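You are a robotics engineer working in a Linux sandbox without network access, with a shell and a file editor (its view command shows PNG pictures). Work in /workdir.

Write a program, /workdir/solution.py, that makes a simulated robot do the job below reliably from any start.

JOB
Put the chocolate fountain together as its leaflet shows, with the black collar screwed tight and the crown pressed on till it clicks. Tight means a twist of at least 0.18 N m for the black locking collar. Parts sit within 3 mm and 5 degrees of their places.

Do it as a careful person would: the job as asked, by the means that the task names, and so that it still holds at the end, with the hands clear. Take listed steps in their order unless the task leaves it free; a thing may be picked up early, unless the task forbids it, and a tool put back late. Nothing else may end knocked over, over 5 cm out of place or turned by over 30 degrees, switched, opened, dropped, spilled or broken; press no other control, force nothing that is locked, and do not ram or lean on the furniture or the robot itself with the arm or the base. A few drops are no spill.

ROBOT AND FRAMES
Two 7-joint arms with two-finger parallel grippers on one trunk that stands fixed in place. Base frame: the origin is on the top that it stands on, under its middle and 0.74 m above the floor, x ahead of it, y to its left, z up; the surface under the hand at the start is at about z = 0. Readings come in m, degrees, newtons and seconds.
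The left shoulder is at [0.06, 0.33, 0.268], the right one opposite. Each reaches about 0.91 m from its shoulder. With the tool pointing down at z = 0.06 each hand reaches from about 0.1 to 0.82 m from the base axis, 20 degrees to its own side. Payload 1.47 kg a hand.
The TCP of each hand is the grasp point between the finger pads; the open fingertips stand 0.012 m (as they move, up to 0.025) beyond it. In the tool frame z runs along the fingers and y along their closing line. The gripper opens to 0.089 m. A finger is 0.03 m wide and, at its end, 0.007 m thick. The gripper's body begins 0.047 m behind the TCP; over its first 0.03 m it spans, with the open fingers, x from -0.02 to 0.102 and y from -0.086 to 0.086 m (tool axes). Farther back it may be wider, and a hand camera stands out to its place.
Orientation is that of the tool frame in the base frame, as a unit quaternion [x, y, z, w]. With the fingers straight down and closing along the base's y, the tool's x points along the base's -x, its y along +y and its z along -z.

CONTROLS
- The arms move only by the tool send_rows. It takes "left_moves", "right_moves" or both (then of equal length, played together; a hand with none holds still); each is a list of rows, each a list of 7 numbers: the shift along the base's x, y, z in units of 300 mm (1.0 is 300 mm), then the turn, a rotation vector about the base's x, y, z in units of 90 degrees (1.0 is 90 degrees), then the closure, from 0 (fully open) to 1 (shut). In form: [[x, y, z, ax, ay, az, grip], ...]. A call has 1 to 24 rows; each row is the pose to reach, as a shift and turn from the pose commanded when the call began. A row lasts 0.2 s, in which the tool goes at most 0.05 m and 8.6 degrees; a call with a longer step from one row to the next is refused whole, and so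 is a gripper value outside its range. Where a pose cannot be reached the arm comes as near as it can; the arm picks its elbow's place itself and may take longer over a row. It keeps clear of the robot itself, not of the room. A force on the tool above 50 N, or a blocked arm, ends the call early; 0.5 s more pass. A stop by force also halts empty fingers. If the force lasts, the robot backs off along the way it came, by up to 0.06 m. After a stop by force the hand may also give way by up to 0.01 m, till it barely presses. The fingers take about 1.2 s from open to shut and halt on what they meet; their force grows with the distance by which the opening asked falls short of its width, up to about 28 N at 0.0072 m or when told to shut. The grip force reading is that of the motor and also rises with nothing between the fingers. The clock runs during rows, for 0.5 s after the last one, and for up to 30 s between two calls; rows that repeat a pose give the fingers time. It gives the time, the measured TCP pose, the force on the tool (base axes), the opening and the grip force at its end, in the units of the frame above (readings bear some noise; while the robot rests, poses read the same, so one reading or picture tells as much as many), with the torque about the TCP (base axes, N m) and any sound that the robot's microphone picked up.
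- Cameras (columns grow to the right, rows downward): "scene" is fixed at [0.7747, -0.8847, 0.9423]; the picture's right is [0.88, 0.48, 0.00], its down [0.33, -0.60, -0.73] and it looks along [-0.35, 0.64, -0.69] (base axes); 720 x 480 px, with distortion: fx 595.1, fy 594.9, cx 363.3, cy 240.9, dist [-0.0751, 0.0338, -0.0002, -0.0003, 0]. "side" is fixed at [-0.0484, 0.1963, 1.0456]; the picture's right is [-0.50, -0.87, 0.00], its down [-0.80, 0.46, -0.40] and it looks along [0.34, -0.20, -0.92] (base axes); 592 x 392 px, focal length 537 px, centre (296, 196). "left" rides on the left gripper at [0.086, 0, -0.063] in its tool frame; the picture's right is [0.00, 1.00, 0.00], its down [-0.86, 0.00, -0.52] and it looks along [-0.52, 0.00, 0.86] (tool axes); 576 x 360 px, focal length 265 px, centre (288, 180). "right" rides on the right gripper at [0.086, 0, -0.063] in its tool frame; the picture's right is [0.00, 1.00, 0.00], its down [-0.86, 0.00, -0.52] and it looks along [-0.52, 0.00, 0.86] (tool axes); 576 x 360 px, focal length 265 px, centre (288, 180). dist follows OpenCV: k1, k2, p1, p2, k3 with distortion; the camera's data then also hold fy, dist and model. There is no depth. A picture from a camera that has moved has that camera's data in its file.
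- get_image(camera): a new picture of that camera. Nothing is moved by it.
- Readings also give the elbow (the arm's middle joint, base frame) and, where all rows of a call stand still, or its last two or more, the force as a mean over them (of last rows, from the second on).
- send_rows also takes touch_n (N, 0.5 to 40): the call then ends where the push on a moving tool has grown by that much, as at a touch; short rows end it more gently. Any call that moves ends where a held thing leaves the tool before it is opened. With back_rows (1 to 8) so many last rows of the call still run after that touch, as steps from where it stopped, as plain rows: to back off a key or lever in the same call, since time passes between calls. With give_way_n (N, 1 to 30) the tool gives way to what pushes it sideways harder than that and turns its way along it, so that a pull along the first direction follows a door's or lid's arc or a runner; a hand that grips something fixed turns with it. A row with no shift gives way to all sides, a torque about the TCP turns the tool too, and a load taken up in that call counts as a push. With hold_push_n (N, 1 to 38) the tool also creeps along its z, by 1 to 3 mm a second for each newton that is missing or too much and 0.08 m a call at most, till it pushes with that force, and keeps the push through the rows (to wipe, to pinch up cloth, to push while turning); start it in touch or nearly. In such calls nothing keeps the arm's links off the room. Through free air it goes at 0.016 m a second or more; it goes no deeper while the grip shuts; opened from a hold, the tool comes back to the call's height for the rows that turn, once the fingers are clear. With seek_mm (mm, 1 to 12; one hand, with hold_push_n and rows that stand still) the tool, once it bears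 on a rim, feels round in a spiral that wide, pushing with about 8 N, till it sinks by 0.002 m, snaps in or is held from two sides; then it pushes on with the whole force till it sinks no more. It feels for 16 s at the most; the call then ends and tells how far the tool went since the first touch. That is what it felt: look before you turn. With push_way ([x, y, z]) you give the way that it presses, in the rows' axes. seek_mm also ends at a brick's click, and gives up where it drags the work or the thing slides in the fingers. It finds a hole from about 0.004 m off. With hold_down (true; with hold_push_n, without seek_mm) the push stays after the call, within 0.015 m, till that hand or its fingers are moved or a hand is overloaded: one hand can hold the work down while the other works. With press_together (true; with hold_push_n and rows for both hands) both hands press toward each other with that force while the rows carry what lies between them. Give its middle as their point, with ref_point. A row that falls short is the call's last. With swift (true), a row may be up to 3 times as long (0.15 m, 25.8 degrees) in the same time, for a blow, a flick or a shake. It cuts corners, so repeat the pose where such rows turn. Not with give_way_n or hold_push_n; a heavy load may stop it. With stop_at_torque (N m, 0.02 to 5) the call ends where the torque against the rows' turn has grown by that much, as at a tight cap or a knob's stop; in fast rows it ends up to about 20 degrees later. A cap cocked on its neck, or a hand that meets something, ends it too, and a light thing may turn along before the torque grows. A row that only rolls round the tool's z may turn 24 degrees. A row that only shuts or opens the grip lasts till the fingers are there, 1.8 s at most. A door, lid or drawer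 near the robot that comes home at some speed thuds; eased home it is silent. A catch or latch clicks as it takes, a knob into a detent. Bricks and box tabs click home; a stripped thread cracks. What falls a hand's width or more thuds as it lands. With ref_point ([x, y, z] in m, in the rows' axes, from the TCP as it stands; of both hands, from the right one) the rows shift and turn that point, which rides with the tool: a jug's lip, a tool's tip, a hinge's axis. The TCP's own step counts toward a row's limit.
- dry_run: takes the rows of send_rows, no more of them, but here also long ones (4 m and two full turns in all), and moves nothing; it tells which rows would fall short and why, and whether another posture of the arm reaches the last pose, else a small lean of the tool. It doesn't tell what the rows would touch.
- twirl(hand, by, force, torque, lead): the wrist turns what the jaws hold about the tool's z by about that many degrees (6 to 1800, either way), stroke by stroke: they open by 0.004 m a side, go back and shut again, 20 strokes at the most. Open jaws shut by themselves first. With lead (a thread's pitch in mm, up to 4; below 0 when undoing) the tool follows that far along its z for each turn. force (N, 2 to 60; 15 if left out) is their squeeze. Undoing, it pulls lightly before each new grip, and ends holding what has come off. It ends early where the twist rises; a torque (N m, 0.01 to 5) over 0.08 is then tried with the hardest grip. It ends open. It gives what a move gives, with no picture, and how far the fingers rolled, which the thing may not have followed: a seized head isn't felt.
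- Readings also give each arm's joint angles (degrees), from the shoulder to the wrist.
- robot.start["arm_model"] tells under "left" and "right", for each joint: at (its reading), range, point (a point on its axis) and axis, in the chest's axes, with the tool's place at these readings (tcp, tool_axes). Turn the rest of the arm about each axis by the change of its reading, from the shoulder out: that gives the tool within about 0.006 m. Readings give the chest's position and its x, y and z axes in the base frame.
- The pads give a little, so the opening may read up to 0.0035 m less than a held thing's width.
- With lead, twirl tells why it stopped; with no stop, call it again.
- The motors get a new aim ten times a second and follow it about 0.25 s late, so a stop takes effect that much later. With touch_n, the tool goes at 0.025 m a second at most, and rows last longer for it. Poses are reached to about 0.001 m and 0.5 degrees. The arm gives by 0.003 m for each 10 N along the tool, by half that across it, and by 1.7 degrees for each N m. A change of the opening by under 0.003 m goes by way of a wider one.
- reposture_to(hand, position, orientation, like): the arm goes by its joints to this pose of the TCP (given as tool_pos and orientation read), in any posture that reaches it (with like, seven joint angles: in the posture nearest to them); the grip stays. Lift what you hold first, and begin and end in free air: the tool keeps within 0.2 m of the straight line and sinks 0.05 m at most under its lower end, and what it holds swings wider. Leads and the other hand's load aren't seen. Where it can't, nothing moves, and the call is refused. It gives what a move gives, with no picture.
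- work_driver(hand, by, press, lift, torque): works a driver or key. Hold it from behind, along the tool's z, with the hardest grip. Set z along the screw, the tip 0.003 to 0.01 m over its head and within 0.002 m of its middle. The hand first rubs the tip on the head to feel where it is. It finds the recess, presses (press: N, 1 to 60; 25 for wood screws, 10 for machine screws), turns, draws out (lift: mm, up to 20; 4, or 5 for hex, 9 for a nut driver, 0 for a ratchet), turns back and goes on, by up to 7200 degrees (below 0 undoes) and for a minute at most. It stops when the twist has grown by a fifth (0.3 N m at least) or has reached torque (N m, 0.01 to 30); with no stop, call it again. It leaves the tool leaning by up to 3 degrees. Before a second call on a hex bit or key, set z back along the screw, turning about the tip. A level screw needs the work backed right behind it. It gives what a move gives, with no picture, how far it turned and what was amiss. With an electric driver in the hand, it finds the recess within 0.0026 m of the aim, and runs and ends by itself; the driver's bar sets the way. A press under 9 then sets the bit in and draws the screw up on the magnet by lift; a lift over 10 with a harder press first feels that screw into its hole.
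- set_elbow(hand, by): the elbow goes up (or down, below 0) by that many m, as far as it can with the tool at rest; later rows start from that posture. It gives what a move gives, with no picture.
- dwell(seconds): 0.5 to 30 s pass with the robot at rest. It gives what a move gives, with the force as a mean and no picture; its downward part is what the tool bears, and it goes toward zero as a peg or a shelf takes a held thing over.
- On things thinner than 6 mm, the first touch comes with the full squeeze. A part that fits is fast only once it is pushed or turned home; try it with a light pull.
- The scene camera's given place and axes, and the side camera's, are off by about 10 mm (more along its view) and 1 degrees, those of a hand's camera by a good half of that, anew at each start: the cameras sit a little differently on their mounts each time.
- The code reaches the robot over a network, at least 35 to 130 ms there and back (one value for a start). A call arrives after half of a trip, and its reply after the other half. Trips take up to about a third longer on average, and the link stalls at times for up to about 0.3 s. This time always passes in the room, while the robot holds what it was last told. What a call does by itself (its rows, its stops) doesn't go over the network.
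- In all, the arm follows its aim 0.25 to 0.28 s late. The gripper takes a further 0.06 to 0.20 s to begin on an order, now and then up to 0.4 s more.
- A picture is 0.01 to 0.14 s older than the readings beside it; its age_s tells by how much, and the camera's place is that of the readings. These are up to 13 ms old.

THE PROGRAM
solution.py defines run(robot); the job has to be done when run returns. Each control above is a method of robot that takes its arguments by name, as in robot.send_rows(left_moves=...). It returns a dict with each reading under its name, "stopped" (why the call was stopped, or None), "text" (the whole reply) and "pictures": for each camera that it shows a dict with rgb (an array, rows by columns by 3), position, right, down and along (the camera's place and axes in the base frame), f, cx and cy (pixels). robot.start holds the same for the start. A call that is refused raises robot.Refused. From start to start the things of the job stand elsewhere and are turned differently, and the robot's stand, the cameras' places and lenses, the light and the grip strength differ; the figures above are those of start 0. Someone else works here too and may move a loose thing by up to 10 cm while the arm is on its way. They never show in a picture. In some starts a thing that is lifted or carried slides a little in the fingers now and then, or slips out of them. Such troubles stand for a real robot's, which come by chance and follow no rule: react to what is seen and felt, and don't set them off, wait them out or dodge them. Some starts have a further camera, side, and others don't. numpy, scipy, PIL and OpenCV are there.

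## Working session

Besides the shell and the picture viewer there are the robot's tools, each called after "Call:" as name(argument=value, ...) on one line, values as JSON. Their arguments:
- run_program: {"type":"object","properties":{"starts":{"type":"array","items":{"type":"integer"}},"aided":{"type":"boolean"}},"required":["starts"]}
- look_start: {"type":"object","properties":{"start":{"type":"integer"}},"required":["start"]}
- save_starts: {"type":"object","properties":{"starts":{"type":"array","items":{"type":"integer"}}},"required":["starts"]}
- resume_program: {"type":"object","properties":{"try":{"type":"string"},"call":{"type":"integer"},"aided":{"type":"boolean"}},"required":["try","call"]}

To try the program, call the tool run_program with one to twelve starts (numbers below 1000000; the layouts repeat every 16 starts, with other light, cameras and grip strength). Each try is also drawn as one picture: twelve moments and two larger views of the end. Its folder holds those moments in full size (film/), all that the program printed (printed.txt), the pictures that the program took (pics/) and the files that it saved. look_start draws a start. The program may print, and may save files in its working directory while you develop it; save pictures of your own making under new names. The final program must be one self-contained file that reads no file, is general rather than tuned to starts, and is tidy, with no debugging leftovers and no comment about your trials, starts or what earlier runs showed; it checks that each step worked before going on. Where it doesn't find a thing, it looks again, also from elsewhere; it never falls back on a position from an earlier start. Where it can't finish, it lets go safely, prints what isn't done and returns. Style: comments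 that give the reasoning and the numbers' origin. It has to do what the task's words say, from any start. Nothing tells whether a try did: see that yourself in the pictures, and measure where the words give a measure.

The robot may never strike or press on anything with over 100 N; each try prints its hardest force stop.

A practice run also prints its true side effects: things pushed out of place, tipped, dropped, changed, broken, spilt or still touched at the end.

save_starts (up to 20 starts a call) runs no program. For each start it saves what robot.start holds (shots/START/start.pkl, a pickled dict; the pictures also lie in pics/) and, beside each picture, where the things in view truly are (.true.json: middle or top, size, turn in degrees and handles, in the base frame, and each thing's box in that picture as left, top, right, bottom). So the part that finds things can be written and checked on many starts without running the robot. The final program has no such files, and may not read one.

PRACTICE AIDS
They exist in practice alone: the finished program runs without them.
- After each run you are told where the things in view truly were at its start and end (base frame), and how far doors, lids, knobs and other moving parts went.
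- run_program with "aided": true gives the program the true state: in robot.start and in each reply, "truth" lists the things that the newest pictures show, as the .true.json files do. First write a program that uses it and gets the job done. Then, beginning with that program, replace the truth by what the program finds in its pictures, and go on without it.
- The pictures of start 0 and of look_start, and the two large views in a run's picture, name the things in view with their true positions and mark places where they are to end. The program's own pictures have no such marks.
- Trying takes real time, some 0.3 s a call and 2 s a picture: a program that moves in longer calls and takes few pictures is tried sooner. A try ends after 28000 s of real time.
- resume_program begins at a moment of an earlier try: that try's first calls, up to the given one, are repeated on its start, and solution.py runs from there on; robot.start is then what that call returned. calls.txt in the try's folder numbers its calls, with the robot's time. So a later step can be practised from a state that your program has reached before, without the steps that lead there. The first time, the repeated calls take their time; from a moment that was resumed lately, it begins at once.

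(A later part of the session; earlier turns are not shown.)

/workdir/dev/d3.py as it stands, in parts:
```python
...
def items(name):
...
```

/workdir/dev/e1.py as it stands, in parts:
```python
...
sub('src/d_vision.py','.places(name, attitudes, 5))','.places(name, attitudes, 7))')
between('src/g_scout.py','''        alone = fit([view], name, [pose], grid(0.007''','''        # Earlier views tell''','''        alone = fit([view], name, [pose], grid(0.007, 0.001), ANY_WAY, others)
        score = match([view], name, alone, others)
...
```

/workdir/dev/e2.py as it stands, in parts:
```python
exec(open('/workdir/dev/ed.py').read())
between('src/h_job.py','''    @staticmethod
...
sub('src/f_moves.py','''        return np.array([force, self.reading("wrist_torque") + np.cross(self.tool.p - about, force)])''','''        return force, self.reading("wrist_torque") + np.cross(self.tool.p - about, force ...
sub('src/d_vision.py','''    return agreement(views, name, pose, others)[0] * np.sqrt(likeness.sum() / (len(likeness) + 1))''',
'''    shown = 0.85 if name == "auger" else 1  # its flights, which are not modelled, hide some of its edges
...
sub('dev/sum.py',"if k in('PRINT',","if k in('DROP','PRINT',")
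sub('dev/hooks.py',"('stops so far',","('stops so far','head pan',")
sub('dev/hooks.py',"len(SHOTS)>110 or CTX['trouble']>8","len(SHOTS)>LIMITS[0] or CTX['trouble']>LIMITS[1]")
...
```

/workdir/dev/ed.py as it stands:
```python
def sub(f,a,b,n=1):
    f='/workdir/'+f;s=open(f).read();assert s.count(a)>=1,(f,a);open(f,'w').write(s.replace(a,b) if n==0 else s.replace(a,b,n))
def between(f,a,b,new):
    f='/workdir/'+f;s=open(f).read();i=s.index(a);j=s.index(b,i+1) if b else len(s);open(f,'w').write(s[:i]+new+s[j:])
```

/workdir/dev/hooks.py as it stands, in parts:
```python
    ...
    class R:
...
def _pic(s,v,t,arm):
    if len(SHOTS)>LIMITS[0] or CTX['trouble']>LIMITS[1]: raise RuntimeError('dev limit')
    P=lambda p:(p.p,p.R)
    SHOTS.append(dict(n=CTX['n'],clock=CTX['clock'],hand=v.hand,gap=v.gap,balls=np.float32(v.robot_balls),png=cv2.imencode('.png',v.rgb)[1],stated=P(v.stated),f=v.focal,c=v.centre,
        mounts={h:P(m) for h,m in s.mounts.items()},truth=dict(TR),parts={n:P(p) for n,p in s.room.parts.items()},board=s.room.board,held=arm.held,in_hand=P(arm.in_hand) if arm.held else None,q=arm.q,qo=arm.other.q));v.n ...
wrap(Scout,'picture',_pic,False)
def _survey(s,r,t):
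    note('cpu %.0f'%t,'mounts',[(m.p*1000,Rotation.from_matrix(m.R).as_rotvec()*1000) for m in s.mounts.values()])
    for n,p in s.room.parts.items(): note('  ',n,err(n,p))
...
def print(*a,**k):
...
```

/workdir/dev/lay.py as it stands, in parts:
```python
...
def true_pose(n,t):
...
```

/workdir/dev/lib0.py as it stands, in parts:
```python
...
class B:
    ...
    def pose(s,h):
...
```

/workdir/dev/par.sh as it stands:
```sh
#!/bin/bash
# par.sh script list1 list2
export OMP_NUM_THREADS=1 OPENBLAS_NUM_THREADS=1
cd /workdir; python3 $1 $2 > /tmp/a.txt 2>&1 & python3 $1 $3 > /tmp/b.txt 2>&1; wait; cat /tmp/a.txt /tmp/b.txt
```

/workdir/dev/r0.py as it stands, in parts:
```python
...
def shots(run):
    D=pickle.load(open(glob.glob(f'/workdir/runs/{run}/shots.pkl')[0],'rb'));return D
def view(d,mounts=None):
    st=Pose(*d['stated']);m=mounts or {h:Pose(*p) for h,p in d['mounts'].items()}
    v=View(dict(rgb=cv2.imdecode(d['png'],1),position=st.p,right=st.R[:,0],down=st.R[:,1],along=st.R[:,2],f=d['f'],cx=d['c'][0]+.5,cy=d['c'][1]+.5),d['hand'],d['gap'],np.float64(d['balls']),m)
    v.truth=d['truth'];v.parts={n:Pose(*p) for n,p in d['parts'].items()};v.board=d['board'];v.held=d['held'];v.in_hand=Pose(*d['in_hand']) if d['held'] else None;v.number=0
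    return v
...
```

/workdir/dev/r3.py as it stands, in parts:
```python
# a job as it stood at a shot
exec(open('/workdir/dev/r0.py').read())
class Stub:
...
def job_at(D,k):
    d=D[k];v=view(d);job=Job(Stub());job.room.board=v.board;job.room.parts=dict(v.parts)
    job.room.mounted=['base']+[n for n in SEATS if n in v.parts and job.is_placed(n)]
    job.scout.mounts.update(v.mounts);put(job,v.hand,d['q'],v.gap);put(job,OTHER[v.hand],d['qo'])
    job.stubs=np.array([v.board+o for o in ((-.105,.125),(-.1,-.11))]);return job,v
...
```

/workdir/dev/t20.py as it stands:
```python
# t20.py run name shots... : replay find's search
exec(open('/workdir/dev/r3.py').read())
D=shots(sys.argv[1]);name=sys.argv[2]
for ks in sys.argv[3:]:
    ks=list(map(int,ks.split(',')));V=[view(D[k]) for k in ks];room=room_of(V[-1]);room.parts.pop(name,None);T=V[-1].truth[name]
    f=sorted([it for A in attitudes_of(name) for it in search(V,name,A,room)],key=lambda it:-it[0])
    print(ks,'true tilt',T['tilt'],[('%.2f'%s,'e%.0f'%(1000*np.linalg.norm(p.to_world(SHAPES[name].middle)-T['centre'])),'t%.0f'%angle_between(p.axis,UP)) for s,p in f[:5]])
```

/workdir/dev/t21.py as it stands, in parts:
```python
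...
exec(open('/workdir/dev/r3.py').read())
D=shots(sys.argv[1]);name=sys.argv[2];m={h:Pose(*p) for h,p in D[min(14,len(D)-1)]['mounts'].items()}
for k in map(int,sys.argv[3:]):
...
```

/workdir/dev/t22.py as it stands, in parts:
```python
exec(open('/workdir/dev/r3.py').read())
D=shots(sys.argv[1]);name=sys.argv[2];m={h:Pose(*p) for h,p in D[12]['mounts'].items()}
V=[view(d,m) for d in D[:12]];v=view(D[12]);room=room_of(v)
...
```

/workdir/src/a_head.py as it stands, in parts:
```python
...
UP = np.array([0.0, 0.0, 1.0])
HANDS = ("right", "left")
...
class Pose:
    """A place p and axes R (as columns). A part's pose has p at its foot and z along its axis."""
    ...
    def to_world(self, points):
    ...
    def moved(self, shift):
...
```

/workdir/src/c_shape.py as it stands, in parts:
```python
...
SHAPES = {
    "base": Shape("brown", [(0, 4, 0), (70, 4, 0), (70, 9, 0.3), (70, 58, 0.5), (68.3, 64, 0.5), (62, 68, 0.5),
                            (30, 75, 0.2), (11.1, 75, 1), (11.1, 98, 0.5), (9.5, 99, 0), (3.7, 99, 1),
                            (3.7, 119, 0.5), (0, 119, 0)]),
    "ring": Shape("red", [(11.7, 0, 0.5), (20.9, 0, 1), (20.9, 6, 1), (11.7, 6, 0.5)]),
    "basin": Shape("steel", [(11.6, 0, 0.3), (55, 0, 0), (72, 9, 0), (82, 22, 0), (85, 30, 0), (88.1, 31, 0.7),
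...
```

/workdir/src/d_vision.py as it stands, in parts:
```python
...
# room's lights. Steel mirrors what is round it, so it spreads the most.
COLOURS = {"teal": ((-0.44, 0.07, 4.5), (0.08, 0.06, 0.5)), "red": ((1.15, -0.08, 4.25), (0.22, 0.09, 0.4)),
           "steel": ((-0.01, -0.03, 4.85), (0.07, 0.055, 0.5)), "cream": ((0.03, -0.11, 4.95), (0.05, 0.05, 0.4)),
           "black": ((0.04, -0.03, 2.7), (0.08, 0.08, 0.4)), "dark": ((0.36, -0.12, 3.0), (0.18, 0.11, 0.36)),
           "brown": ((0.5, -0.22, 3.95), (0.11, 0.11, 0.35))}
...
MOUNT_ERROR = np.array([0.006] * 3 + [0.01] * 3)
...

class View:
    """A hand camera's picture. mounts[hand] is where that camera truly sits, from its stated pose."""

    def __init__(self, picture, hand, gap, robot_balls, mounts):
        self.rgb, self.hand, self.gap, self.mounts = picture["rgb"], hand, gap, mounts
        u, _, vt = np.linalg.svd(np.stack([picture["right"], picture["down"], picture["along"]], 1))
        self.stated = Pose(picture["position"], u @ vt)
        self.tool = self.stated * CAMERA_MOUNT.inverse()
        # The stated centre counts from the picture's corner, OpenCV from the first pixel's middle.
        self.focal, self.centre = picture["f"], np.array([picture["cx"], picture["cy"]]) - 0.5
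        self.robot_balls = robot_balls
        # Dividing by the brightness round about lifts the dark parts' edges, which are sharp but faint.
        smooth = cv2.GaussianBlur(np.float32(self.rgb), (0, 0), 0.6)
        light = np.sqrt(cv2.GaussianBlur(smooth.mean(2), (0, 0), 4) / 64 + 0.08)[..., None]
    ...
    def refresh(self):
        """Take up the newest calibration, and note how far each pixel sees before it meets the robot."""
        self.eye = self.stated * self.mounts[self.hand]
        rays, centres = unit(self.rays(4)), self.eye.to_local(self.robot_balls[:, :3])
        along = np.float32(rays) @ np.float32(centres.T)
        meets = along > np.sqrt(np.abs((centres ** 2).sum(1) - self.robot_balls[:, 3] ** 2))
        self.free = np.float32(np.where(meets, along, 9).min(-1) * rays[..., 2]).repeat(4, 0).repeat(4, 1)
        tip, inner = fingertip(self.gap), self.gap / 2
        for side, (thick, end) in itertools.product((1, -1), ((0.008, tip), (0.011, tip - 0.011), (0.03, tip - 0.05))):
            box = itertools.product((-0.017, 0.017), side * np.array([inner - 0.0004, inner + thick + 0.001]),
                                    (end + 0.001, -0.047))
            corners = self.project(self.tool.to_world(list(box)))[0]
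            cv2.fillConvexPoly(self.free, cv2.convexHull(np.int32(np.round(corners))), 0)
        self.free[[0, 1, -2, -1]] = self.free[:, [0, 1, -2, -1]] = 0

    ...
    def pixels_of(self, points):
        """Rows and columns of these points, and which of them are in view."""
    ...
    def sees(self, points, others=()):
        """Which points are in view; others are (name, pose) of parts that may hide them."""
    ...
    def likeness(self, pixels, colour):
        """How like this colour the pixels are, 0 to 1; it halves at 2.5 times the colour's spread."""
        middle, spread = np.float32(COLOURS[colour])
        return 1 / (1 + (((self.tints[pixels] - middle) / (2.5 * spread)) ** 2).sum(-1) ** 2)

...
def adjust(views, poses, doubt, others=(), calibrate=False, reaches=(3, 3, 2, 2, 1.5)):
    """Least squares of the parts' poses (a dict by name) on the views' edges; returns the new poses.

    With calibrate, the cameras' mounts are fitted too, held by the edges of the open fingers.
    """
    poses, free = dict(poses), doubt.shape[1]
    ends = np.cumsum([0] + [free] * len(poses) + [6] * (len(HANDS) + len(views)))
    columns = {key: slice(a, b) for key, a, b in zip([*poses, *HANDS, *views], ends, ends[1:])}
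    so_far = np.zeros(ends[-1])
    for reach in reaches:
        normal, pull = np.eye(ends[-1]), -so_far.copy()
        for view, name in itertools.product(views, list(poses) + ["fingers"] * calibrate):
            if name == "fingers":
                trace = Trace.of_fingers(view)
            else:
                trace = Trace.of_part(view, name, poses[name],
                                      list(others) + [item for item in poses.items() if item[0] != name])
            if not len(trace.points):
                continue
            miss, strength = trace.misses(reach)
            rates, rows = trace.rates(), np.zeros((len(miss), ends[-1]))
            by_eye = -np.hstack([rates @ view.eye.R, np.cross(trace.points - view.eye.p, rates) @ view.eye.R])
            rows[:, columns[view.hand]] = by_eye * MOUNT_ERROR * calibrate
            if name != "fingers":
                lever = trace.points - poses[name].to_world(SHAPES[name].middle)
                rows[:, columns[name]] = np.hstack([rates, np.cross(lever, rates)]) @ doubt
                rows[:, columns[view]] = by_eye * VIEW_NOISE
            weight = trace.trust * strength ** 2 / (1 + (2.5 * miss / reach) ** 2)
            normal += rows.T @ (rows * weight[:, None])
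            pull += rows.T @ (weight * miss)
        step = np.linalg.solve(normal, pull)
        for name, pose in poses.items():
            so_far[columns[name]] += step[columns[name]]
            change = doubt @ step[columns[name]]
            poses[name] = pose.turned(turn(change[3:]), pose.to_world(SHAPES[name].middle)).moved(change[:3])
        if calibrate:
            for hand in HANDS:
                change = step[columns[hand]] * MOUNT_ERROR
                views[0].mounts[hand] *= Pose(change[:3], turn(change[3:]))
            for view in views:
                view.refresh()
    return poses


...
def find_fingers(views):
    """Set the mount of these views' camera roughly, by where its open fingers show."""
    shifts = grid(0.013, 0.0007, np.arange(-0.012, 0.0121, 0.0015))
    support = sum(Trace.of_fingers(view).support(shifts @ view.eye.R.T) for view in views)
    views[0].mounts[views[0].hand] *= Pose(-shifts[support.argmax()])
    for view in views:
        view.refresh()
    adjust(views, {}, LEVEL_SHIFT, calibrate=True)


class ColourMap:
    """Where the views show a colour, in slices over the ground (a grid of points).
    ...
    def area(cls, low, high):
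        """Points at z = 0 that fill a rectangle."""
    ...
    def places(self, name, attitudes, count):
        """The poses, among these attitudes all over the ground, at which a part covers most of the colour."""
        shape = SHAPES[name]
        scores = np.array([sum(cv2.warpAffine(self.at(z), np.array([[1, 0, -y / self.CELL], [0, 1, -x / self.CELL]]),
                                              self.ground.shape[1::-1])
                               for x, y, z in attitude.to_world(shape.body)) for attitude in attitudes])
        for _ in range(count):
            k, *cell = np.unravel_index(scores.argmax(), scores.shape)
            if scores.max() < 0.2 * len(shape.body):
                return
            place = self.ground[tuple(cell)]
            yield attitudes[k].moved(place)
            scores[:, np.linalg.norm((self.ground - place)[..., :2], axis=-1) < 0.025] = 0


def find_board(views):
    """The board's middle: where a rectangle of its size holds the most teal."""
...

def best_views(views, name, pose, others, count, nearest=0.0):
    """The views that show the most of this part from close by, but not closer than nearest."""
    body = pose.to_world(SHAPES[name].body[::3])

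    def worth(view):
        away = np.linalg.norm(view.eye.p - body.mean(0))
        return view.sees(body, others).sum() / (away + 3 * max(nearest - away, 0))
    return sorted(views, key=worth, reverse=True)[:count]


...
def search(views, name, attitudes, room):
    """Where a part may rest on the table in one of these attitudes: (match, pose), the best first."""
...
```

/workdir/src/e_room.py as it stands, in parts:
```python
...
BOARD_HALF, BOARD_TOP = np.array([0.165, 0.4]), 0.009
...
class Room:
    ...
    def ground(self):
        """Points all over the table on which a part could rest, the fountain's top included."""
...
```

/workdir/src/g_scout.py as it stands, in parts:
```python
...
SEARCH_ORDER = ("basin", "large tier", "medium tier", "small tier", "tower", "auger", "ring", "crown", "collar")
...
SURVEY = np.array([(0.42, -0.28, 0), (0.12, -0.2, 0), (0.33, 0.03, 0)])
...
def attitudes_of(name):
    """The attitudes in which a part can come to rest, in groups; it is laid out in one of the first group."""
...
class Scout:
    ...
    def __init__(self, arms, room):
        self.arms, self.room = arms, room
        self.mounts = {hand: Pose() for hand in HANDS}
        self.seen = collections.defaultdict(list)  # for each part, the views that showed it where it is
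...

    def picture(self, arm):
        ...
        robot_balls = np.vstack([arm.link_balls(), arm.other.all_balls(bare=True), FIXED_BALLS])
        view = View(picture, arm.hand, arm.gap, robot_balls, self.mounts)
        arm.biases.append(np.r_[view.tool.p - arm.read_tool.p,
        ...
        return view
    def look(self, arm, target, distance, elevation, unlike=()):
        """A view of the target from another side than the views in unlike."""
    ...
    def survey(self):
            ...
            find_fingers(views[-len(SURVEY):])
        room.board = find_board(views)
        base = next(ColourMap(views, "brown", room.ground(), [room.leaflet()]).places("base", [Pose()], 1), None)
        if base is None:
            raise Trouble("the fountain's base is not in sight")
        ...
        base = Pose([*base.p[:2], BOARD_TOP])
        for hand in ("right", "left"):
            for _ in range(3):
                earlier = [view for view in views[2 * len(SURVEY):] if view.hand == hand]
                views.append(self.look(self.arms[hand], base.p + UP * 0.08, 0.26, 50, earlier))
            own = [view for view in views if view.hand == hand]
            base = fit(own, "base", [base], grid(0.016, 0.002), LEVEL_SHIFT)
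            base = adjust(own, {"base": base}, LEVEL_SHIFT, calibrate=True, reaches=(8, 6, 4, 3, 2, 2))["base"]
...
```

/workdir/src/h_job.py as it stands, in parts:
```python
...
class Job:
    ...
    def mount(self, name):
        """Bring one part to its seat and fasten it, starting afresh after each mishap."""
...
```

```bash
cd /workdir; cat > dev/t25.py <<'E'
# replay the survey's search on all recorded starts: rank of the true candidate, its score, and the best wrong score
exec(open('/workdir/dev/r3.py').read())
runs={}
for f in sorted(glob.glob('/workdir/runs/*/shots.pkl')): runs[int(f.split('/')[-2].split('start')[1])]=f.split('/')[-2]
keys=sorted(runs)[int(sys.argv[1])::int(sys.argv[2])] if len(sys.argv)<4 else map(int,sys.argv[3:])
for key in keys:
    D=shots(runs[key])
    if len(D)<13: continue
    job,v=job_at(D,12);V=[view(d,v.mounts) for d in D[:12]];room=job.room;T=D[11]['truth'];room.parts={'base':room.parts['base']};out=[];t0=time.time()
    if 'balance' in globals(): balance(V,room.board)
    real=ColourMap.places
    for n in SEARCH_ORDER:
        P=[]
        def places(s,*a): P.extend(real(s,*a));return P
        ColourMap.places=places
        f=search(V,n,attitudes_of(n)[0],room);ColourMap.places=real
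        E=lambda p:np.linalg.norm(p.to_world(SHAPES[n].middle)-T[n]['centre'])*1000
        rank=[i for i,p in enumerate(P) if E(p)<22];good=[s for s,p in f if E(p)<5];bad=[s for s,p in f if E(p)>=5]
        out.append('%s %s %s%s'%(n[:3],rank[0] if rank else '-','%.2f'%good[0] if good else 'MISS','(%.2f)'%bad[0] if bad and bad[0]>.35 else ''))
        room.parts[n]=true_pose(n,T[n]) if not good else [p for s,p in f if E(p)<5][0]
    print(key,' | '.join(out),'%.0fs'%(time.time()-t0),flush=True)
E
time dev/par.sh dev/t25.py "0 2" "1 2" | tee /tmp/before.txt
```

```text
0 bas 0 0.71 | lar 0 0.68 | med 0 0.67 | sma 0 0.70 | tow 0 0.59 | aug 0 0.60 | rin 0 0.82 | cro 0 0.67 | col 0 0.57 9s
2 bas 0 0.78 | lar 0 0.75 | med 0 0.61 | sma 0 0.77 | tow - 0.62 | aug 0 0.63 | rin 0 0.81 | cro 0 0.60 | col 0 0.63 20s
4 bas 0 0.79 | lar 0 0.70 | med 0 0.66 | sma 0 0.70 | tow 0 0.56 | aug 0 0.61 | rin 0 0.81 | cro 0 0.58 | col 0 0.58 12s
6 bas 0 0.76 | lar 0 0.71 | med 0 0.68 | sma 0 0.66 | tow 0 0.57 | aug 0 0.64 | rin 0 0.82 | cro 0 0.60 | col 0 0.59 11s
8 bas 0 0.83 | lar 0 0.72 | med 0 0.64 | sma 0 0.67 | tow 0 0.62 | aug 0 0.57 | rin 0 0.81 | cro 0 0.62 | col 0 0.55 11s
10 bas 0 0.82 | lar 0 0.72 | med 0 0.68 | sma 0 0.61 | tow - 0.62 | aug 0 0.62 | rin 0 0.82 | cro 0 0.62 | col 0 0.64 15s
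16 bas 0 0.71 | lar 0 0.70 | med 0 0.69 | sma 0 0.71 | tow 0 0.57 | aug 0 0.60 | rin 0 0.81 | cro 0 0.63 | col 0 0.56 10s
22 bas 0 0.78 | lar 0 0.69 | med 0 MISS(0.57) | sma 0 0.65 | tow 0 0.57 | aug 0 0.60 | rin 0 0.79 | cro 0 0.58 | col 0 0.62 10s
24 bas 0 0.79 | lar 0 0.74 | med 0 0.68 | sma 0 0.72 | tow 0 0.59 | aug 0 0.69 | rin 0 0.81 | cro 0 0.61 | col 0 0.61 10s
28 bas 0 0.76 | lar 0 0.67 | med 0 0.61 | sma 0 0.67 | tow 0 0.59 | aug 0 0.54 | rin 0 0.81 | cro 0 0.68 | col 0 0.54(0.36) 10s
30 bas 0 0.83 | lar 0 0.73 | med 0 0.71 | sma 0 0.72 | tow 1 0.56 | aug 0 0.62 | rin 0 0.80 | cro 0 0.57 | col 0 0.63 11s
32 bas 0 0.83 | lar 0 MISS(0.65) | med 0 0.67 | sma 0 0.70 | tow 0 0.51(0.40) | aug 0 0.58 | rin 0 0.82 | cro 0 0.64 | col 0 0.56 15s
35 bas 0 0.82 | lar 0 0.74 | med 0 0.70 | sma 0 0.71 | tow - 0.60 | aug 0 0.64 | rin 0 0.81 | cro 0 0.56 | col 0 0.65 17s
37 bas 0 0.78 | lar 0 0.70 | med 0 0.66 | sma 0 0.70 | tow 0 0.59 | aug 0 0.59 | rin 0 0.82 | cro 0 0.66 | col 0 0.57 10s
39 bas 0 0.71 | lar 0 0.70 | med 0 0.68 | sma 0 0.67 | tow 0 0.60 | aug 0 0.61 | rin 0 0.79 | cro 0 0.63 | col 0 0.54 11s
41 bas 0 0.86 | lar 0 0.71 | med 0 0.69 | sma 0 0.70 | tow 0 0.57 | aug 0 0.60 | rin 0 0.83 | cro 0 0.65 | col 0 0.61 10s
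43 bas 0 0.81 | lar 0 0.73 | med 0 0.65 | sma 0 0.68 | tow - 0.60 | aug 0 0.56 | rin 0 0.76 | cro 0 0.64 | col 0 0.59 19s
45 bas 0 0.75 | lar 0 0.71 | med 0 0.68 | sma 0 0.69 | tow 0 0.58 | aug 0 0.63 | rin 0 0.81 | cro 0 0.62 | col 0 0.60 9s
47 bas 0 0.60 | lar 0 0.64 | med 0 0.60 | sma 0 0.55 | tow - 0.63 | aug - MISS | rin 0 0.78 | cro 0 0.60 | col 0 0.52 19s
1 bas 0 0.79 | lar 0 0.72 | med 0 0.69 | sma 0 0.66 | tow 0 0.57 | aug 0 0.60 | rin 0 0.78 | cro 0 0.63 | col 0 0.65 11s
3 bas 0 0.83 | lar 0 0.74 | med 0 0.67 | sma 0 0.71 | tow - 0.63 | aug 0 0.63 | rin 0 0.83 | cro 0 0.63 | col 0 0.61 19s
5 bas 0 0.82 | lar 0 MISS(0.67) | med 0 0.68 | sma 0 0.70 | tow 0 0.57 | aug 0 0.62 | rin 0 0.82 | cro 0 0.64 | col 0 0.58 13s
7 bas 0 0.81 | lar 0 0.70 | med 0 0.59 | sma 0 0.64 | tow 0 0.57 | aug 3 0.54 | rin 0 0.80 | cro 0 0.57 | col 0 0.57 12s
9 bas 0 0.80 | lar 0 0.73 | med 0 0.75 | sma 0 0.70 | tow 0 0.60 | aug 0 0.62 | rin 0 0.82 | cro 0 0.63 | col 0 0.59 10s
14 bas 0 0.76 | lar 0 0.73 | med 0 0.69 | sma 0 0.69 | tow 1 0.61 | aug 0 0.64 | rin 0 0.82 | cro 0 0.61 | col 0 0.61 8s
17 bas 0 0.82 | lar 0 0.72 | med 0 0.70 | sma 0 0.64 | tow 0 0.56 | aug 0 0.62 | rin 0 0.80 | cro 0 0.60 | col 0 0.60 7s
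23 bas 0 0.81 | lar 0 0.71 | med 0 0.63 | sma 0 0.68 | tow 0 0.61 | aug 0 0.56 | rin 0 0.82 | cro 0 0.65 | col 0 0.62 11s
27 bas 0 0.77 | lar 0 0.75 | med 0 0.72 | sma 0 0.66 | tow - 0.63 | aug 0 0.67 | rin 0 0.83 | cro 0 0.66 | col 0 0.68 17s
29 bas 0 0.78 | lar 0 0.71 | med 0 0.70 | sma 0 0.70 | tow 0 0.56 | aug 0 0.61 | rin 0 0.82 | cro 0 0.65 | col 0 0.61 8s
31 bas 0 0.84 | lar 0 0.75 | med 0 0.75 | sma 0 0.67 | tow - 0.62 | aug 0 0.65 | rin 0 0.82 | cro 0 0.64 | col 0 0.55 18s
34 bas 0 0.78 | lar 0 0.70 | med 0 0.62 | sma 0 0.69 | tow - 0.62 | aug 0 0.60 | rin 0 0.80 | cro 0 0.56 | col 0 0.62 16s
36 bas 0 0.79 | lar 0 0.69 | med 0 0.70 | sma 0 0.70 | tow 0 0.53(0.43) | aug 0 0.58 | rin 0 0.79 | cro 0 0.57 | col 0 MISS(0.42) 16s
38 bas 0 0.81 | lar 0 0.73 | med 0 0.65 | sma 0 MISS(0.56) | tow 0 0.55 | aug 0 0.64 | rin 0 0.81 | cro 0 0.62 | col 0 0.56 12s
40 bas 0 0.80 | lar 0 0.72 | med 0 0.65 | sma 0 0.70 | tow 0 0.60 | aug 0 0.68 | rin 0 0.80 | cro 0 0.60 | col 0 0.63 10s
42 bas 0 0.81 | lar 0 0.70 | med 0 0.70 | sma 0 0.66 | tow - 0.64 | aug 0 0.63 | rin 0 0.82 | cro 0 0.65 | col 0 0.60 17s
44 bas 0 0.66 | lar 0 0.60 | med 0 0.59 | sma 0 0.61 | tow 0 0.47(0.47) | aug 0 0.55 | rin 0 0.76 | cro 0 0.59 | col 0 0.53 16s
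46 bas 0 0.78 | lar 0 0.72 | med 0 0.64 | sma 0 0.69 | tow 0 0.59 | aug 0 0.65 | rin 0 0.81 | cro 0 0.52 | col 0 0.53(0.35) 11s
real	4m11.407s
user	8m4.016s
sys	0m5.993s
```

```bash
cd /workdir; cat > /tmp/e.py <<'E'
exec(open('/workdir/dev/ed.py').read())
f='src/d_vision.py'
sub(f,'"teal": ((-0.44, 0.07, 4.5), (0.08, 0.06, 0.5))','"teal": ((-0.43, 0.07, 4.58), (0.09, 0.08, 0.5))')
sub(f,'''class View:
    """A hand camera's picture. mounts[hand] is where that camera truly sits, from its stated pose."""

    def __init__(self, picture, hand, gap, robot_balls, mounts):
        self.rgb, self.hand, self.gap, self.mounts = picture["rgb"], hand, gap, mounts
''','''class Camera:
    """What is learnt about a hand's camera: where it truly sits, from its stated pose, and its colour cast."""

    def __init__(self):
        self.mount, self.cast = Pose(), np.zeros(3, np.float32)


class View:
    """A hand camera's picture."""

    def __init__(self, picture, camera, gap, robot_balls):
        self.rgb, self.camera, self.gap = picture["rgb"], camera, gap
''')
sub(f,'self.eye = self.stated * self.mounts[self.hand]','self.eye = self.stated * self.camera.mount')
sub(f,'(((self.tints[pixels] - middle) / (2.5 * spread))','(((self.tints[pixels] - self.camera.cast - middle) / (2.5 * spread))')
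sub(f,'''    poses, free = dict(poses), doubt.shape[1]
    ends = np.cumsum([0] + [free] * len(poses) + [6] * (len(HANDS) + len(views)))
    columns = {key: slice(a, b) for key, a, b in zip([*poses, *HANDS, *views], ends, ends[1:])}
''','''    poses, cameras = dict(poses), list(dict.fromkeys(view.camera for view in views))
    ends = np.cumsum([0] + [doubt.shape[1]] * len(poses) + [6] * (len(cameras) + len(views)))
    columns = {key: slice(a, b) for key, a, b in zip([*poses, *cameras, *views], ends, ends[1:])}
''')
sub(f,'rows[:, columns[view.hand]]','rows[:, columns[view.camera]]')
sub(f,'''            for hand in HANDS:
                change = step[columns[hand]] * MOUNT_ERROR
                views[0].mounts[hand] *= Pose''','''            for camera in cameras:
                change = step[columns[camera]] * MOUNT_ERROR
                camera.mount *= Pose''')
sub(f,'views[0].mounts[views[0].hand] *= Pose','views[0].camera.mount *= Pose')
sub(f,'''        for _ in range(count):
            k, *cell = np.unravel_index(scores.argmax(), scores.shape)
            if scores.max() < 0.2 * len(shape.body):
                return
            place = self.ground[tuple(cell)]
            yield attitudes[k].moved(place)
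            scores[:, np.linalg.norm((self.ground - place)[..., :2], axis=-1) < 0.025] = 0
''','''        # Glare on the table has pale colours too, but it spreads wide, where a part makes a peak.
        width = int((4 * shape.radius + 0.04) / self.CELL)
        peaks = (scores - 0.7 * ndimage.uniform_filter(scores, (1, width, width))) / len(shape.body)
        for _ in range(count):
            k, *cell = np.unravel_index(peaks.argmax(), peaks.shape)
            if peaks.max() < 0.12:
                return
            place = self.ground[tuple(cell)]
            yield attitudes[k].moved(place)
            peaks[:, np.linalg.norm((self.ground - place)[..., :2], axis=-1) < 0.025] = 0
''')
sub(f,'''def best_views(''','''def balance(views, board):
    """Set the cameras' casts by the board: the other colours are off by 0.8 of what its teal is off."""
    spots = ColourMap.area(board - 0.9 * BOARD_HALF, board + 0.9 * BOARD_HALF).reshape(-1, 3) + UP * BOARD_TOP
    for camera in {view.camera for view in views}:
        tints = [view.tints[view.pixels_of(spots)[0]][view.sees(spots)] for view in views if view.camera is camera]
        camera.cast = 0.8 * (np.median(np.concatenate(tints), 0) - np.float32(COLOURS["teal"][0]))


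def best_views(''')
f='src/g_scout.py'
sub(f,'self.mounts = {hand: Pose() for hand in HANDS}','self.cameras = {hand: Camera() for hand in HANDS}')
sub(f,'View(picture, arm.hand, arm.gap, robot_balls, self.mounts)','View(picture, self.cameras[arm.hand], arm.gap, robot_balls)')
sub(f,'''        room.board = find_board(views)
''','''        room.board = find_board(views)
        balance(views, room.board)
''')
sub(f,'''        for hand in ("right", "left"):
            for _ in range(3):
                earlier = [view for view in views[2 * len(SURVEY):] if view.hand == hand]
                views.append(self.look(self.arms[hand], base.p + UP * 0.08, 0.26, 50, earlier))
            own = [view for view in views if view.hand == hand]
''','''        for hand in HANDS:
            close = []
            for _ in range(3):
                close.append(self.look(self.arms[hand], base.p + UP * 0.08, 0.26, 50, close))
            views += close
            own = [view for view in views if view.camera is self.cameras[hand]]
''')
f='dev/hooks.py'
sub(f,"hand=v.hand,gap","hand=arm.hand,casts={h:c.cast for h,c in s.cameras.items()},gap")
sub(f,"mounts={h:P(m) for h,m in s.mounts.items()}","mounts={h:P(c.mount) for h,c in s.cameras.items()}")
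sub(f,"[(m.p*1000,Rotation.from_matrix(m.R).as_rotvec()*1000) for m in s.mounts.values()]","[(c.mount.p*1000,Rotation.from_matrix(c.mount.R).as_rotvec()*1000,c.cast*100) for c in s.cameras.values()]")
f='dev/r0.py'
between(f,"def view(d,mounts=None):","    v.truth=",'''def cams(d):
    C={h:Camera() for h in HANDS}
    for h,c in C.items(): c.mount=Pose(*d['mounts'][h]);c.cast=d.get('casts',{}).get(h,c.cast)
    return C
def view(d,C=None):
    st=Pose(*d['stated']);C=C or cams(d)
    v=View(dict(rgb=cv2.imdecode(d['png'],1),position=st.p,right=st.R[:,0],down=st.R[:,1],along=st.R[:,2],f=d['f'],cx=d['c'][0]+.5,cy=d['c'][1]+.5),C[d['hand']],d['gap'],np.float64(d['balls']));v.hand=d['hand'];v.mounts=C
''')
sub('dev/r3.py','job.scout.mounts.update(v.mounts)','job.scout.cameras.update(v.mounts)')
for f in ('t18','t22','t23'): sub('dev/%s.py'%f,"{h:Pose(*p) for h,p in D[12]['mounts'].items()}","cams(D[12])")
sub('dev/t21.py',"{h:Pose(*p) for h,p in D[min(14,len(D)-1)]['mounts'].items()}","cams(D[min(14,len(D)-1)])")
sub('dev/t25.py',"balance(V,room.board)","balance(V[:6],room.board)")
sub('dev/t25.py',"else 'MISS',","else 'MISS%s'%((f[0][1].to_world(SHAPES[n].middle)-T[n]['centre'])*1000).round() if f else 'NONE',")
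E
python3 /tmp/e.py; grep -n "\.hand\b" src/d_vision.py src/g_scout.py | grep -v "arm.hand"; grep -n mounts src/*.py;  time dev/par.sh dev/t25.py "0 2" "1 2" > /tmp/after.txt; cat /tmp/after.txt
```

```text
src/d_vision.py:186:    With calibrate, the cameras' mounts are fitted too, held by the edges of the open fingers.
src/g_scout.py:114:        """Refine the cameras' mounts on all parts that stand flat on the board: they lie far apart."""
0 bas 0 0.79 | lar 0 0.72 | med 0 0.68 | sma 0 0.70 | tow 0 0.59 | aug 0 0.66 | rin 0 0.83 | cro 0 0.65 | col 0 0.57 10s
2 bas 0 0.79 | lar 0 0.74 | med 0 0.61 | sma 0 0.76 | tow - 0.62(0.35) | aug 0 0.63 | rin 0 0.82 | cro 0 0.61 | col 0 0.63 16s
4 bas 0 0.80 | lar 0 0.70 | med 0 0.66 | sma 0 0.70 | tow 1 0.56 | aug 0 0.61 | rin 0 0.81 | cro 0 0.58 | col 0 0.58 12s
6 bas 0 0.79 | lar 0 0.72 | med 0 0.69 | sma 0 0.67 | tow 0 0.57 | aug 0 0.66 | rin 0 0.82 | cro 0 0.60 | col 0 0.58 10s
8 bas 0 0.87 | lar 0 0.74 | med 0 0.68 | sma 0 0.70 | tow 0 0.62 | aug 0 0.61 | rin 0 0.82 | cro 0 0.60 | col 0 0.58 10s
10 bas 0 0.83 | lar 0 0.72 | med 0 0.69 | sma 0 0.61 | tow - 0.62 | aug 0 0.63 | rin 0 0.82 | cro 0 0.64 | col 0 0.61 17s
16 bas 0 0.78 | lar 0 0.72 | med 0 0.69 | sma 0 0.70 | tow 0 0.57 | aug 0 0.64 | rin 0 0.81 | cro 0 0.61 | col 0 0.56 8s
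22 bas 0 0.80 | lar 0 0.71 | med 0 MISS[ 1. -1. -5.](0.58) | sma 0 0.66 | tow 0 0.57 | aug 0 0.61 | rin 0 0.80 | cro 0 0.60 | col 0 0.58 8s
24 bas 0 0.79 | lar 0 0.74 | med 0 0.68 | sma 0 0.72 | tow 0 0.59 | aug 0 0.69 | rin 0 0.81 | cro 0 0.58 | col 0 0.61 10s
28 bas 0 0.83 | lar 0 0.71 | med 0 0.67 | sma 0 0.71 | tow 0 0.59 | aug 0 0.60 | rin 0 0.83 | cro 0 0.68 | col 0 0.57 10s
30 bas 0 0.84 | lar 0 0.73 | med 0 0.70 | sma 0 0.71 | tow 1 0.56 | aug 0 0.62 | rin 0 0.80 | cro 0 0.57 | col 0 0.63 10s
32 bas 0 0.83 | lar 0 MISS[-2. -1. -7.](0.65) | med 0 0.66 | sma 0 0.69 | tow 0 0.51(0.40) | aug 0 0.56 | rin 0 0.82 | cro 0 0.64 | col 0 0.56 18s
35 bas 0 0.83 | lar 0 0.74 | med 0 0.70 | sma 0 0.71 | tow - 0.60 | aug 0 0.64 | rin 0 0.82 | cro 0 0.57 | col 0 0.64 17s
37 bas 0 0.80 | lar 0 0.73 | med 0 0.69 | sma 0 0.73 | tow 1 0.59 | aug 0 0.62 | rin 0 0.82 | cro 0 0.66 | col 0 0.60 9s
39 bas 0 0.75 | lar 0 0.71 | med 0 0.67 | sma 0 0.69 | tow 0 0.60 | aug 0 0.62 | rin 0 0.79 | cro 0 0.62 | col 0 0.57 11s
41 bas 0 0.86 | lar 0 0.72 | med 0 0.70 | sma 0 0.70 | tow 0 0.57 | aug 0 0.60 | rin 0 0.83 | cro 0 0.66 | col 0 0.63 10s
43 bas 0 0.82 | lar 0 0.74 | med 0 0.68 | sma 0 0.68 | tow - 0.60(0.37) | aug 0 0.60 | rin 0 0.77 | cro 0 0.64 | col 0 0.60 14s
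45 bas 0 0.76 | lar 0 0.71 | med 0 0.68 | sma 0 0.69 | tow 0 0.58 | aug 0 0.64 | rin 0 0.81 | cro 0 0.61 | col 0 0.58 11s
47 bas 0 0.76 | lar 0 0.74 | med 0 0.70 | sma 0 0.62 | tow - 0.63 | aug 0 0.63 | rin 0 0.80 | cro 0 0.58 | col 0 0.54 19s
1 bas 0 0.82 | lar 0 0.74 | med 0 0.69 | sma 0 0.68 | tow 0 0.57 | aug 0 0.59 | rin 0 0.80 | cro 0 0.62 | col 0 0.64 9s
3 bas 0 0.84 | lar 0 0.75 | med 0 0.67 | sma 0 0.71 | tow - 0.63 | aug 0 0.65 | rin 0 0.83 | cro 0 0.63 | col 0 0.61 12s
5 bas 0 0.82 | lar 0 MISS[-1. -1. -7.](0.67) | med 0 0.68 | sma 0 0.70 | tow 0 0.57 | aug 0 0.62 | rin 0 0.82 | cro 0 0.63 | col 0 0.59 12s
7 bas 0 0.85 | lar 0 0.73 | med 0 0.64 | sma 0 0.69 | tow 0 0.57 | aug 0 0.61 | rin 0 0.81 | cro 0 0.57 | col 0 0.60 10s
9 bas 0 0.82 | lar 0 0.73 | med 0 0.76 | sma 0 0.72 | tow 0 0.60 | aug 0 0.63 | rin 0 0.82 | cro 0 0.65 | col 0 0.64 11s
14 bas 0 0.78 | lar 0 0.75 | med 0 0.71 | sma 0 0.72 | tow 2 0.61 | aug 0 0.67 | rin 0 0.82 | cro 0 0.60 | col 0 0.60 11s
17 bas 0 0.83 | lar 0 0.72 | med 0 0.71 | sma 0 0.65 | tow 0 0.56 | aug 0 0.63 | rin 0 0.80 | cro 0 0.60 | col 0 0.61 10s
23 bas 0 0.83 | lar 0 0.74 | med 0 0.67 | sma 0 0.71 | tow 0 0.61 | aug 0 0.62 | rin 0 0.83 | cro 0 0.66 | col 0 0.64 8s
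27 bas 0 0.78 | lar 0 0.75 | med 0 0.74 | sma 0 0.66 | tow - 0.63 | aug 0 0.68 | rin 0 0.83 | cro 0 0.65 | col 0 0.67 16s
29 bas 0 0.81 | lar 0 0.72 | med 0 0.70 | sma 0 0.70 | tow 0 0.56 | aug 0 0.62 | rin 0 0.82 | cro 0 0.65 | col 0 0.57 10s
31 bas 0 0.85 | lar 0 0.76 | med 0 0.74 | sma 0 0.67 | tow - 0.62 | aug 0 0.64 | rin 0 0.83 | cro 0 0.64 | col 0 0.55 16s
34 bas 0 0.79 | lar 0 0.69 | med 0 0.62 | sma 0 0.65 | tow - 0.62(0.36) | aug 0 0.60 | rin 0 0.81 | cro 0 0.58 | col 0 0.62 17s
36 bas 0 0.80 | lar 0 0.69 | med 0 0.70 | sma 0 0.70 | tow 0 0.53(0.43) | aug 0 0.58 | rin 0 0.80 | cro 0 0.58 | col 0 MISS[1. 0. 6.](0.43) 18s
38 bas 0 0.81 | lar 0 0.73 | med 0 0.65 | sma 0 MISS[ -0.  -1. -10.](0.56) | tow 0 0.55 | aug 0 0.64 | rin 0 0.81 | cro 0 0.62 | col 0 0.56 11s
40 bas 0 0.82 | lar 0 0.76 | med 0 0.70 | sma 0 0.74 | tow 0 0.60 | aug 0 0.72 | rin 0 0.81 | cro 0 0.61 | col 0 0.66 9s
42 bas 0 0.84 | lar 0 0.71 | med 0 0.70 | sma 0 0.66 | tow - 0.64 | aug 0 0.62 | rin 0 0.82 | cro 0 0.66 | col 0 0.64 18s
44 bas 0 0.82 | lar 0 0.68 | med 0 0.66 | sma 0 0.67 | tow 0 0.56 | aug 0 0.62 | rin 0 0.81 | cro 0 0.61 | col 0 0.58 10s
46 bas 0 0.77 | lar 0 0.72 | med 0 0.64 | sma 0 0.70 | tow 0 0.59 | aug 0 0.65 | rin 0 0.81 | cro 0 0.52(0.37) | col 0 0.53(0.35) 12s
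real	4m2.221s
user	7m42.797s
sys	0m5.845s
```

```bash
cd /workdir; grep -n "crown" runs/025_start45/log.txt | cut -c1-170 | sed -n 3,40p; grep -n -A22 "tighten" runs/025_start38/log.txt | cut -c1-250 | head -40
```

```text
213:1130 2970  sank crown True off [-136.5    5.8 -204.6]
214:1133 2978  MOVED crown [0.239, 0.369, 0.021] -> [0.242, 0.02, 0.031] tilt 73
215:1133 2978  inspect crown
216:1133 2979    confirm crown #70 True m 0.74 views 1 at [242.2  19.3  31. ] tilt 72.9 ERR [ 0.2 -0.7 -0. ] dt -0
217:1133 2979  PRINT STUNT crown aim tilt 75 at [242.2  19.3  31. ] tilt 72.9 ERR [ 0.2 -0.7 -0. ] dt -0
218:1133 2979  mount crown
219:1133 2979    find crown
220:1153 3018      inspect crown
221:1161 3034        confirm crown #73 True m 0.51 views 3 at [349.4  55.6 113.8] tilt 62.4 ERR [107.4  35.6  82.8] dt -11
222:1161 3034    PRINT FOUND crown at [349.4  55.6 113.8] tilt 62.4 ERR [107.4  35.6  82.8] dt -11
223:1166 3171    TROUBLE in choose neither arm can take the crown from where it lies
224:1166 3171    PRINT While fitting the crown: neither arm can take the crown from where it lies.
226:1166 3171    find crown
227:1205 3241      inspect crown
228:1216 3259        confirm crown #76 False m 0.30 views 2 at [391.6  67.3 110.9] tilt 63.6 ERR [149.6  47.3  79.9] dt -9
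229:1222 3272        confirm crown #77 False m 0.22 views 2 at [391.6  67.3 110.9] tilt 63.6 ERR [149.6  47.3  79.9] dt -9
230:1222 3272      inspect crown
231:1227 3283        confirm crown #78 True m 0.43 views 3 at [374.4  71.2 112.7] tilt 63.0 ERR [132.4  51.2  81.7] dt -10
232:1227 3283    PRINT FOUND crown at [374.4  71.2 112.7] tilt 63.0 ERR [132.4  51.2  81.7] dt -10
233:1232 3422    TROUBLE in choose neither arm can take the crown from where it lies
234:1232 3422    PRINT While fitting the crown: neither arm can take the crown from where it lies.
236:1232 3422    find crown
237:1272 3494      inspect crown
238:1284 3516        confirm crown #81 True m 0.43 views 3 at [413.7  60.3 112.2] tilt 65.4 ERR [171.7  40.3  81.2] dt -8
239:1284 3516    PRINT FOUND crown at [413.7  60.3 112.2] tilt 65.4 ERR [171.7  40.3  81.2] dt -8
240:1290 3652    TROUBLE in choose neither arm can take the crown from where it lies
241:1290 3652    PRINT While fitting the crown: neither arm can take the crown from where it lies.
243:1290 3652    find crown
244:1388 3848      inspect crown
245:1411 3894        confirm crown #90 True m 0.43 views 4 at [450.1 -10.4 119.9] tilt 70.0 ERR [208.1 -30.4  88.9] dt -3
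246:1411 3894    PRINT FOUND crown at [450.1 -10.4 119.9] tilt 70.0 ERR [208.1 -30.4  88.9] dt -3
247:1414 4036    TROUBLE in choose neither arm can take the crown from where it lies
248:1414 4036    PRINT While fitting the crown: neither arm can take the crown from where it lies.
250:1414 4036    find crown
251:1455 4115      inspect crown
252:1470 4143        confirm crown #93 True m 0.47 views 3 at [242.4  19.4  30.2] tilt 73.0 ERR [ 0.4 -0.6 -0.8] dt 0
253:1470 4143    PRINT FOUND crown at [242.4  19.4  30.2] tilt 73.0 ERR [ 0.4 -0.6 -0.8] dt 0
255:1489 4190    confirm crown #94 True m 0.72 views 4 at [242.6  19.4  30.9] tilt 72.8 ERR [ 0.6 -0.6 -0.1] dt -0
79: 392  921    tighten
80- 399  935      confirm collar #33 True m 0.57 views 1 at [384.8  51.5 105.5] tilt 0.3 ERR [-0.2 -0.5 -0.5] dt 0
81- 457 1086      . 186 twirl right {'by': 720, 'force': 15, 'torque': 0.25, 'lead': 2.0} p [385.4  51.3 122.3] F [0.  0.4 0.5] T [-2. -2.  2.] gap 53.7 {'fingers rolled': 720.0, 'strokes': 6}  
82- 496 1213      . 188 twirl right {'by': 720, 'force': 15, 'torque': 0.25, 'lead': 2.0} p [385.2  52.  121.3] F [ 0.1 -0.3 -0.2] T [0. 1. 1.] gap 53.8 {'fingers rolled': 374.0, 'strokes': 5} the twist at the wrist rose to the torque asked for 
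83- 499 1226      . 190 send_rows right {} p [385.2  52.  121.3] F [ 0.6 -0.3  1.5] T [-2.  6. 13.] gap 35.1   
84- 500 1233      . 191 send_rows right {} p [385.2  52.  121.3] F [-0.2 -0.2 -0.6] T [  5. -10.  25.] gap 35.1   
85- 502 1240      . 192 send_rows right {} p [385.2  52.1 121.3] F [ 0.4  0.  -0.3] T [ 6. -1. 23.] gap 34.5   
86- 503 1247      . 193 send_rows right {} p [385.2  52.1 121.3] F [0.6 0.5 1.3] T [-16.  23.  19.] gap 34.5   
87- 505 1254      . 194 send_rows right {} p [385.2  52.1 121.3] F [ 3.2  3.5 -0.2] T [ 1.  7. 24.] gap 34.5   
88- 508 1271      . 196 send_rows right {} p [385.2  50.6 121.2] F [ 0.5 -1.1 -2.8] T [-7. -7. 18.] gap 34.5   
89- 510 1279      . 197 send_rows right {} p [385.   50.5 121.3] F [-0.6 -1.9 -1.5] T [ 3.  6. 16.] gap 34.5   
90- 514 1289      MOVED collar [0.385, 0.052, 0.106] -> [0.385, 0.05, 0.1] tilt 0
91- 514 1289      track #34 True at [384.9  49.3  68.5] tilt 0.0 ERR [-0.1 -0.5 -0.5] dt 0
92- 514 1289      shows collar #34 True m 0.57 at [384.9  49.3 100.5] tilt 0.0 ERR [-0.1 -0.7  0.5] dt 0
93: 514 1289      TROUBLE in tighten the collar is not tight (0.16 N m)
94- 514 1289    PRINT While fitting the collar: the collar is not tight (0.16 N m).
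95- 514 1289    recover
96: 514 1289    tighten
97- 519 1301      confirm collar #35 True m 0.51 views 2 at [384.6  49.7  98.9] tilt 1.6 ERR [-0.4 -0.3 -1.1] dt 2
98- 537 1347      . 208 twirl right {'by': 720, 'force': 15, 'torque': 0.25, 'lead': 2.0} p [384.7  50.  122.8] F [ 0.7  1.3 -0.1] T [2. 2. 4.] gap 52.2 {'fingers rolled': 0.0, 'strokes': 2} the twist at the wrist rose to the torque asked for 
99- 540 1360      . 210 send_rows right {} p [384.8  50.  122.8] F [ 1.6 -0.3 -0.3] T [-1. -4. 21.] gap 34.7   
100- 542 1367      . 211 send_rows right {} p [384.8  50.1 122.8] F [0.3 0.3 0.1] T [-9. -7. 23.] gap 34.7   
101- 543 1373      . 212 send_rows right {} p [384.9  50.1 122.7] F [-0.1  0.2 -1.1] T [-15. -22.  30.] gap 34.7   
102- 546 1382      track #36 True at [384.5  49.7  68.5] tilt 0.0 ERR [-0.5 -0.  -0.5] dt 0
103- 546 1382      shows collar #36 True m 0.54 at [384.5  49.7 100.5] tilt 0.0 ERR [-0.5 -0.3  0.5] dt 0
104- 562 1415  confirm auger #37 True m 0.56 views 4 at [275.  -58.3  73. ] tilt 0.0 ERR [-0.  -0.3  0. ] dt 0
105- 568 1425  gripped gap 22.9 F [ 0.  -1.  -0.4] grip 28.3
106- 580 1452  carried gap 22.9 q [ 30.  55.  38.  70. -34.  65.  55.] F [ 0.1 -0.4 -0.1]
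107- 584 1462  sank auger True off [-12.7 134.6 -88.6]
108- 588 1471  MOVED auger [0.275, -0.058, 0.073] -> [0.433, 0.2, 0.02] tilt 90
109- 588 1472  inspect auger
110- 588 1472    confirm auger #38 True m 0.66 views 1 at [436.2 201.3  21.9] tilt 89.5 ERR [3.2 1.3 1.9] dt -1
111- 588 1472  PRINT STUNT auger aim tilt 90 at [436.2 201.3  21.9] tilt 89.5 ERR [3.2 1.3 1.9] dt -1
112- 588 1472  mount auger
113- 588 1472    find auger
114- 605 1512      inspect auger
115- 614 1531        confirm auger #41 True m 0.85 views 3 at [434.1 200.5  19. ] tilt 90.3 ERR [ 1.1  0.5 -1. ] dt 0
116- 614 1531    PRINT FOUND auger at [434.1 200.5  19. ] tilt 90.3 ERR [ 1.1  0.5 -1. ] dt 0
117- 618 1541    chose right cost 226 lean 90 width 24.0 open 40.0 q [ 30.  59.  39.  70. -37.  63.  56.] goal [384.5  49.7 109. ] cpu 2
118- 627 1559    confirm auger #42 True m 0.67 views 4 at [433.8 200.4  19.4] tilt 89.9 ERR [ 0.8  0.4 -0.6] dt -0
```

```bash
cd /workdir; python3 dev/t20.py 025_start45 crown 71,72 74,75 79,80; python3 dev/r2.py 025_start45 3 1 71 72 73:crown 78:crown 90:crown 93:crown; sed -n 255,285p runs/025_start45/log.txt | cut -c1-200
```

```text
[71, 72] true tilt 73 [('0.38', 'e139', 't76'), ('0.34', 'e3', 't73'), ('0.28', 'e19', 't163'), ('0.25', 'e12', 't14'), ('0.25', 'e17', 't16')]
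[74, 75] true tilt 73 [('0.45', 'e176', 't64'), ('0.44', 'e167', 't66'), ('0.33', 'e112', 't80'), ('0.32', 'e118', 't76'), ('0.31', 'e213', 't76')]
[79, 80] true tilt 73 [('0.41', 'e187', 't72'), ('0.34', 'e111', 't76'), ('0.29', 'e16', 't14'), ('0.26', 'e104', 't164'), ('0.24', 'e210', 't18')]
1489 4190    confirm crown #94 True m 0.72 views 4 at [242.6  19.4  30.9] tilt 72.8 ERR [ 0.6 -0.6 -0.1] dt -0
1494 4203    gripped gap 52.0 F [ 0.5  0.1 -0.4] grip 27.3
1504 4237    . 585 send_rows right {} p [242.3  20.7 188. ] F [-1.8  2.   2.2] T [-13.   1. -11.] gap 0.0  stopped in row 6 (right hand): the held thing left the tool; the comma 
1504 4237    TROUBLE in carry the part slipped out of the fingers
1504 4237    PRINT While fitting the crown: the part slipped out of the fingers.
1504 4237    recover
1508 4245    find crown
1527 4295      inspect crown
1537 4313        confirm crown #97 True m 0.55 views 3 at [333.3  40.4 114.6] tilt 70.3 ERR [127.3  22.4  86.6] dt -34
1537 4313    PRINT FOUND crown at [333.3  40.4 114.6] tilt 70.3 ERR [127.3  22.4  86.6] dt -34
1542 4453    TROUBLE in choose neither arm can take the crown from where it lies
1542 4453    PRINT While fitting the crown: neither arm can take the crown from where it lies.
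1542 4453    recover
1542 4453    find crown
1637 4620      inspect crown
1654 4642        confirm crown #106 False m 0.15 views 3 at [452.   28.1 110.6] tilt 75.8 ERR [246.   10.1  82.6] dt -28
1663 4657        confirm crown #107 False m 0.00 views 3 at [452.   28.1 110.6] tilt 75.8 ERR [246.   10.1  82.6] dt -28
1663 4657      inspect crown
1673 4673        confirm crown #108 False m 0.14 views 3 at [464.   -1.5 113.4] tilt 71.5 ERR [258.  -19.5  85.4] dt -33
1677 4681        confirm crown #109 False m 0.14 views 3 at [464.   -1.5 113.4] tilt 71.5 ERR [258.  -19.5  85.4] dt -33
1725 4768      TROUBLE in find the crown is nowhere to be seen
1725 4768    TROUBLE in find the crown is nowhere to be seen
1725 4768    PRINT While fitting the crown: the crown is nowhere to be seen.
1725 4768    recover
1725 4768    find crown
1746 4788  Traceback (most recent call last):
  File "solution.py", line 1959, in run
    try: _run(robot)
         ~~~~^^^^^^^
  File "solution.py", line 1847, in run
    job.assemble()
```

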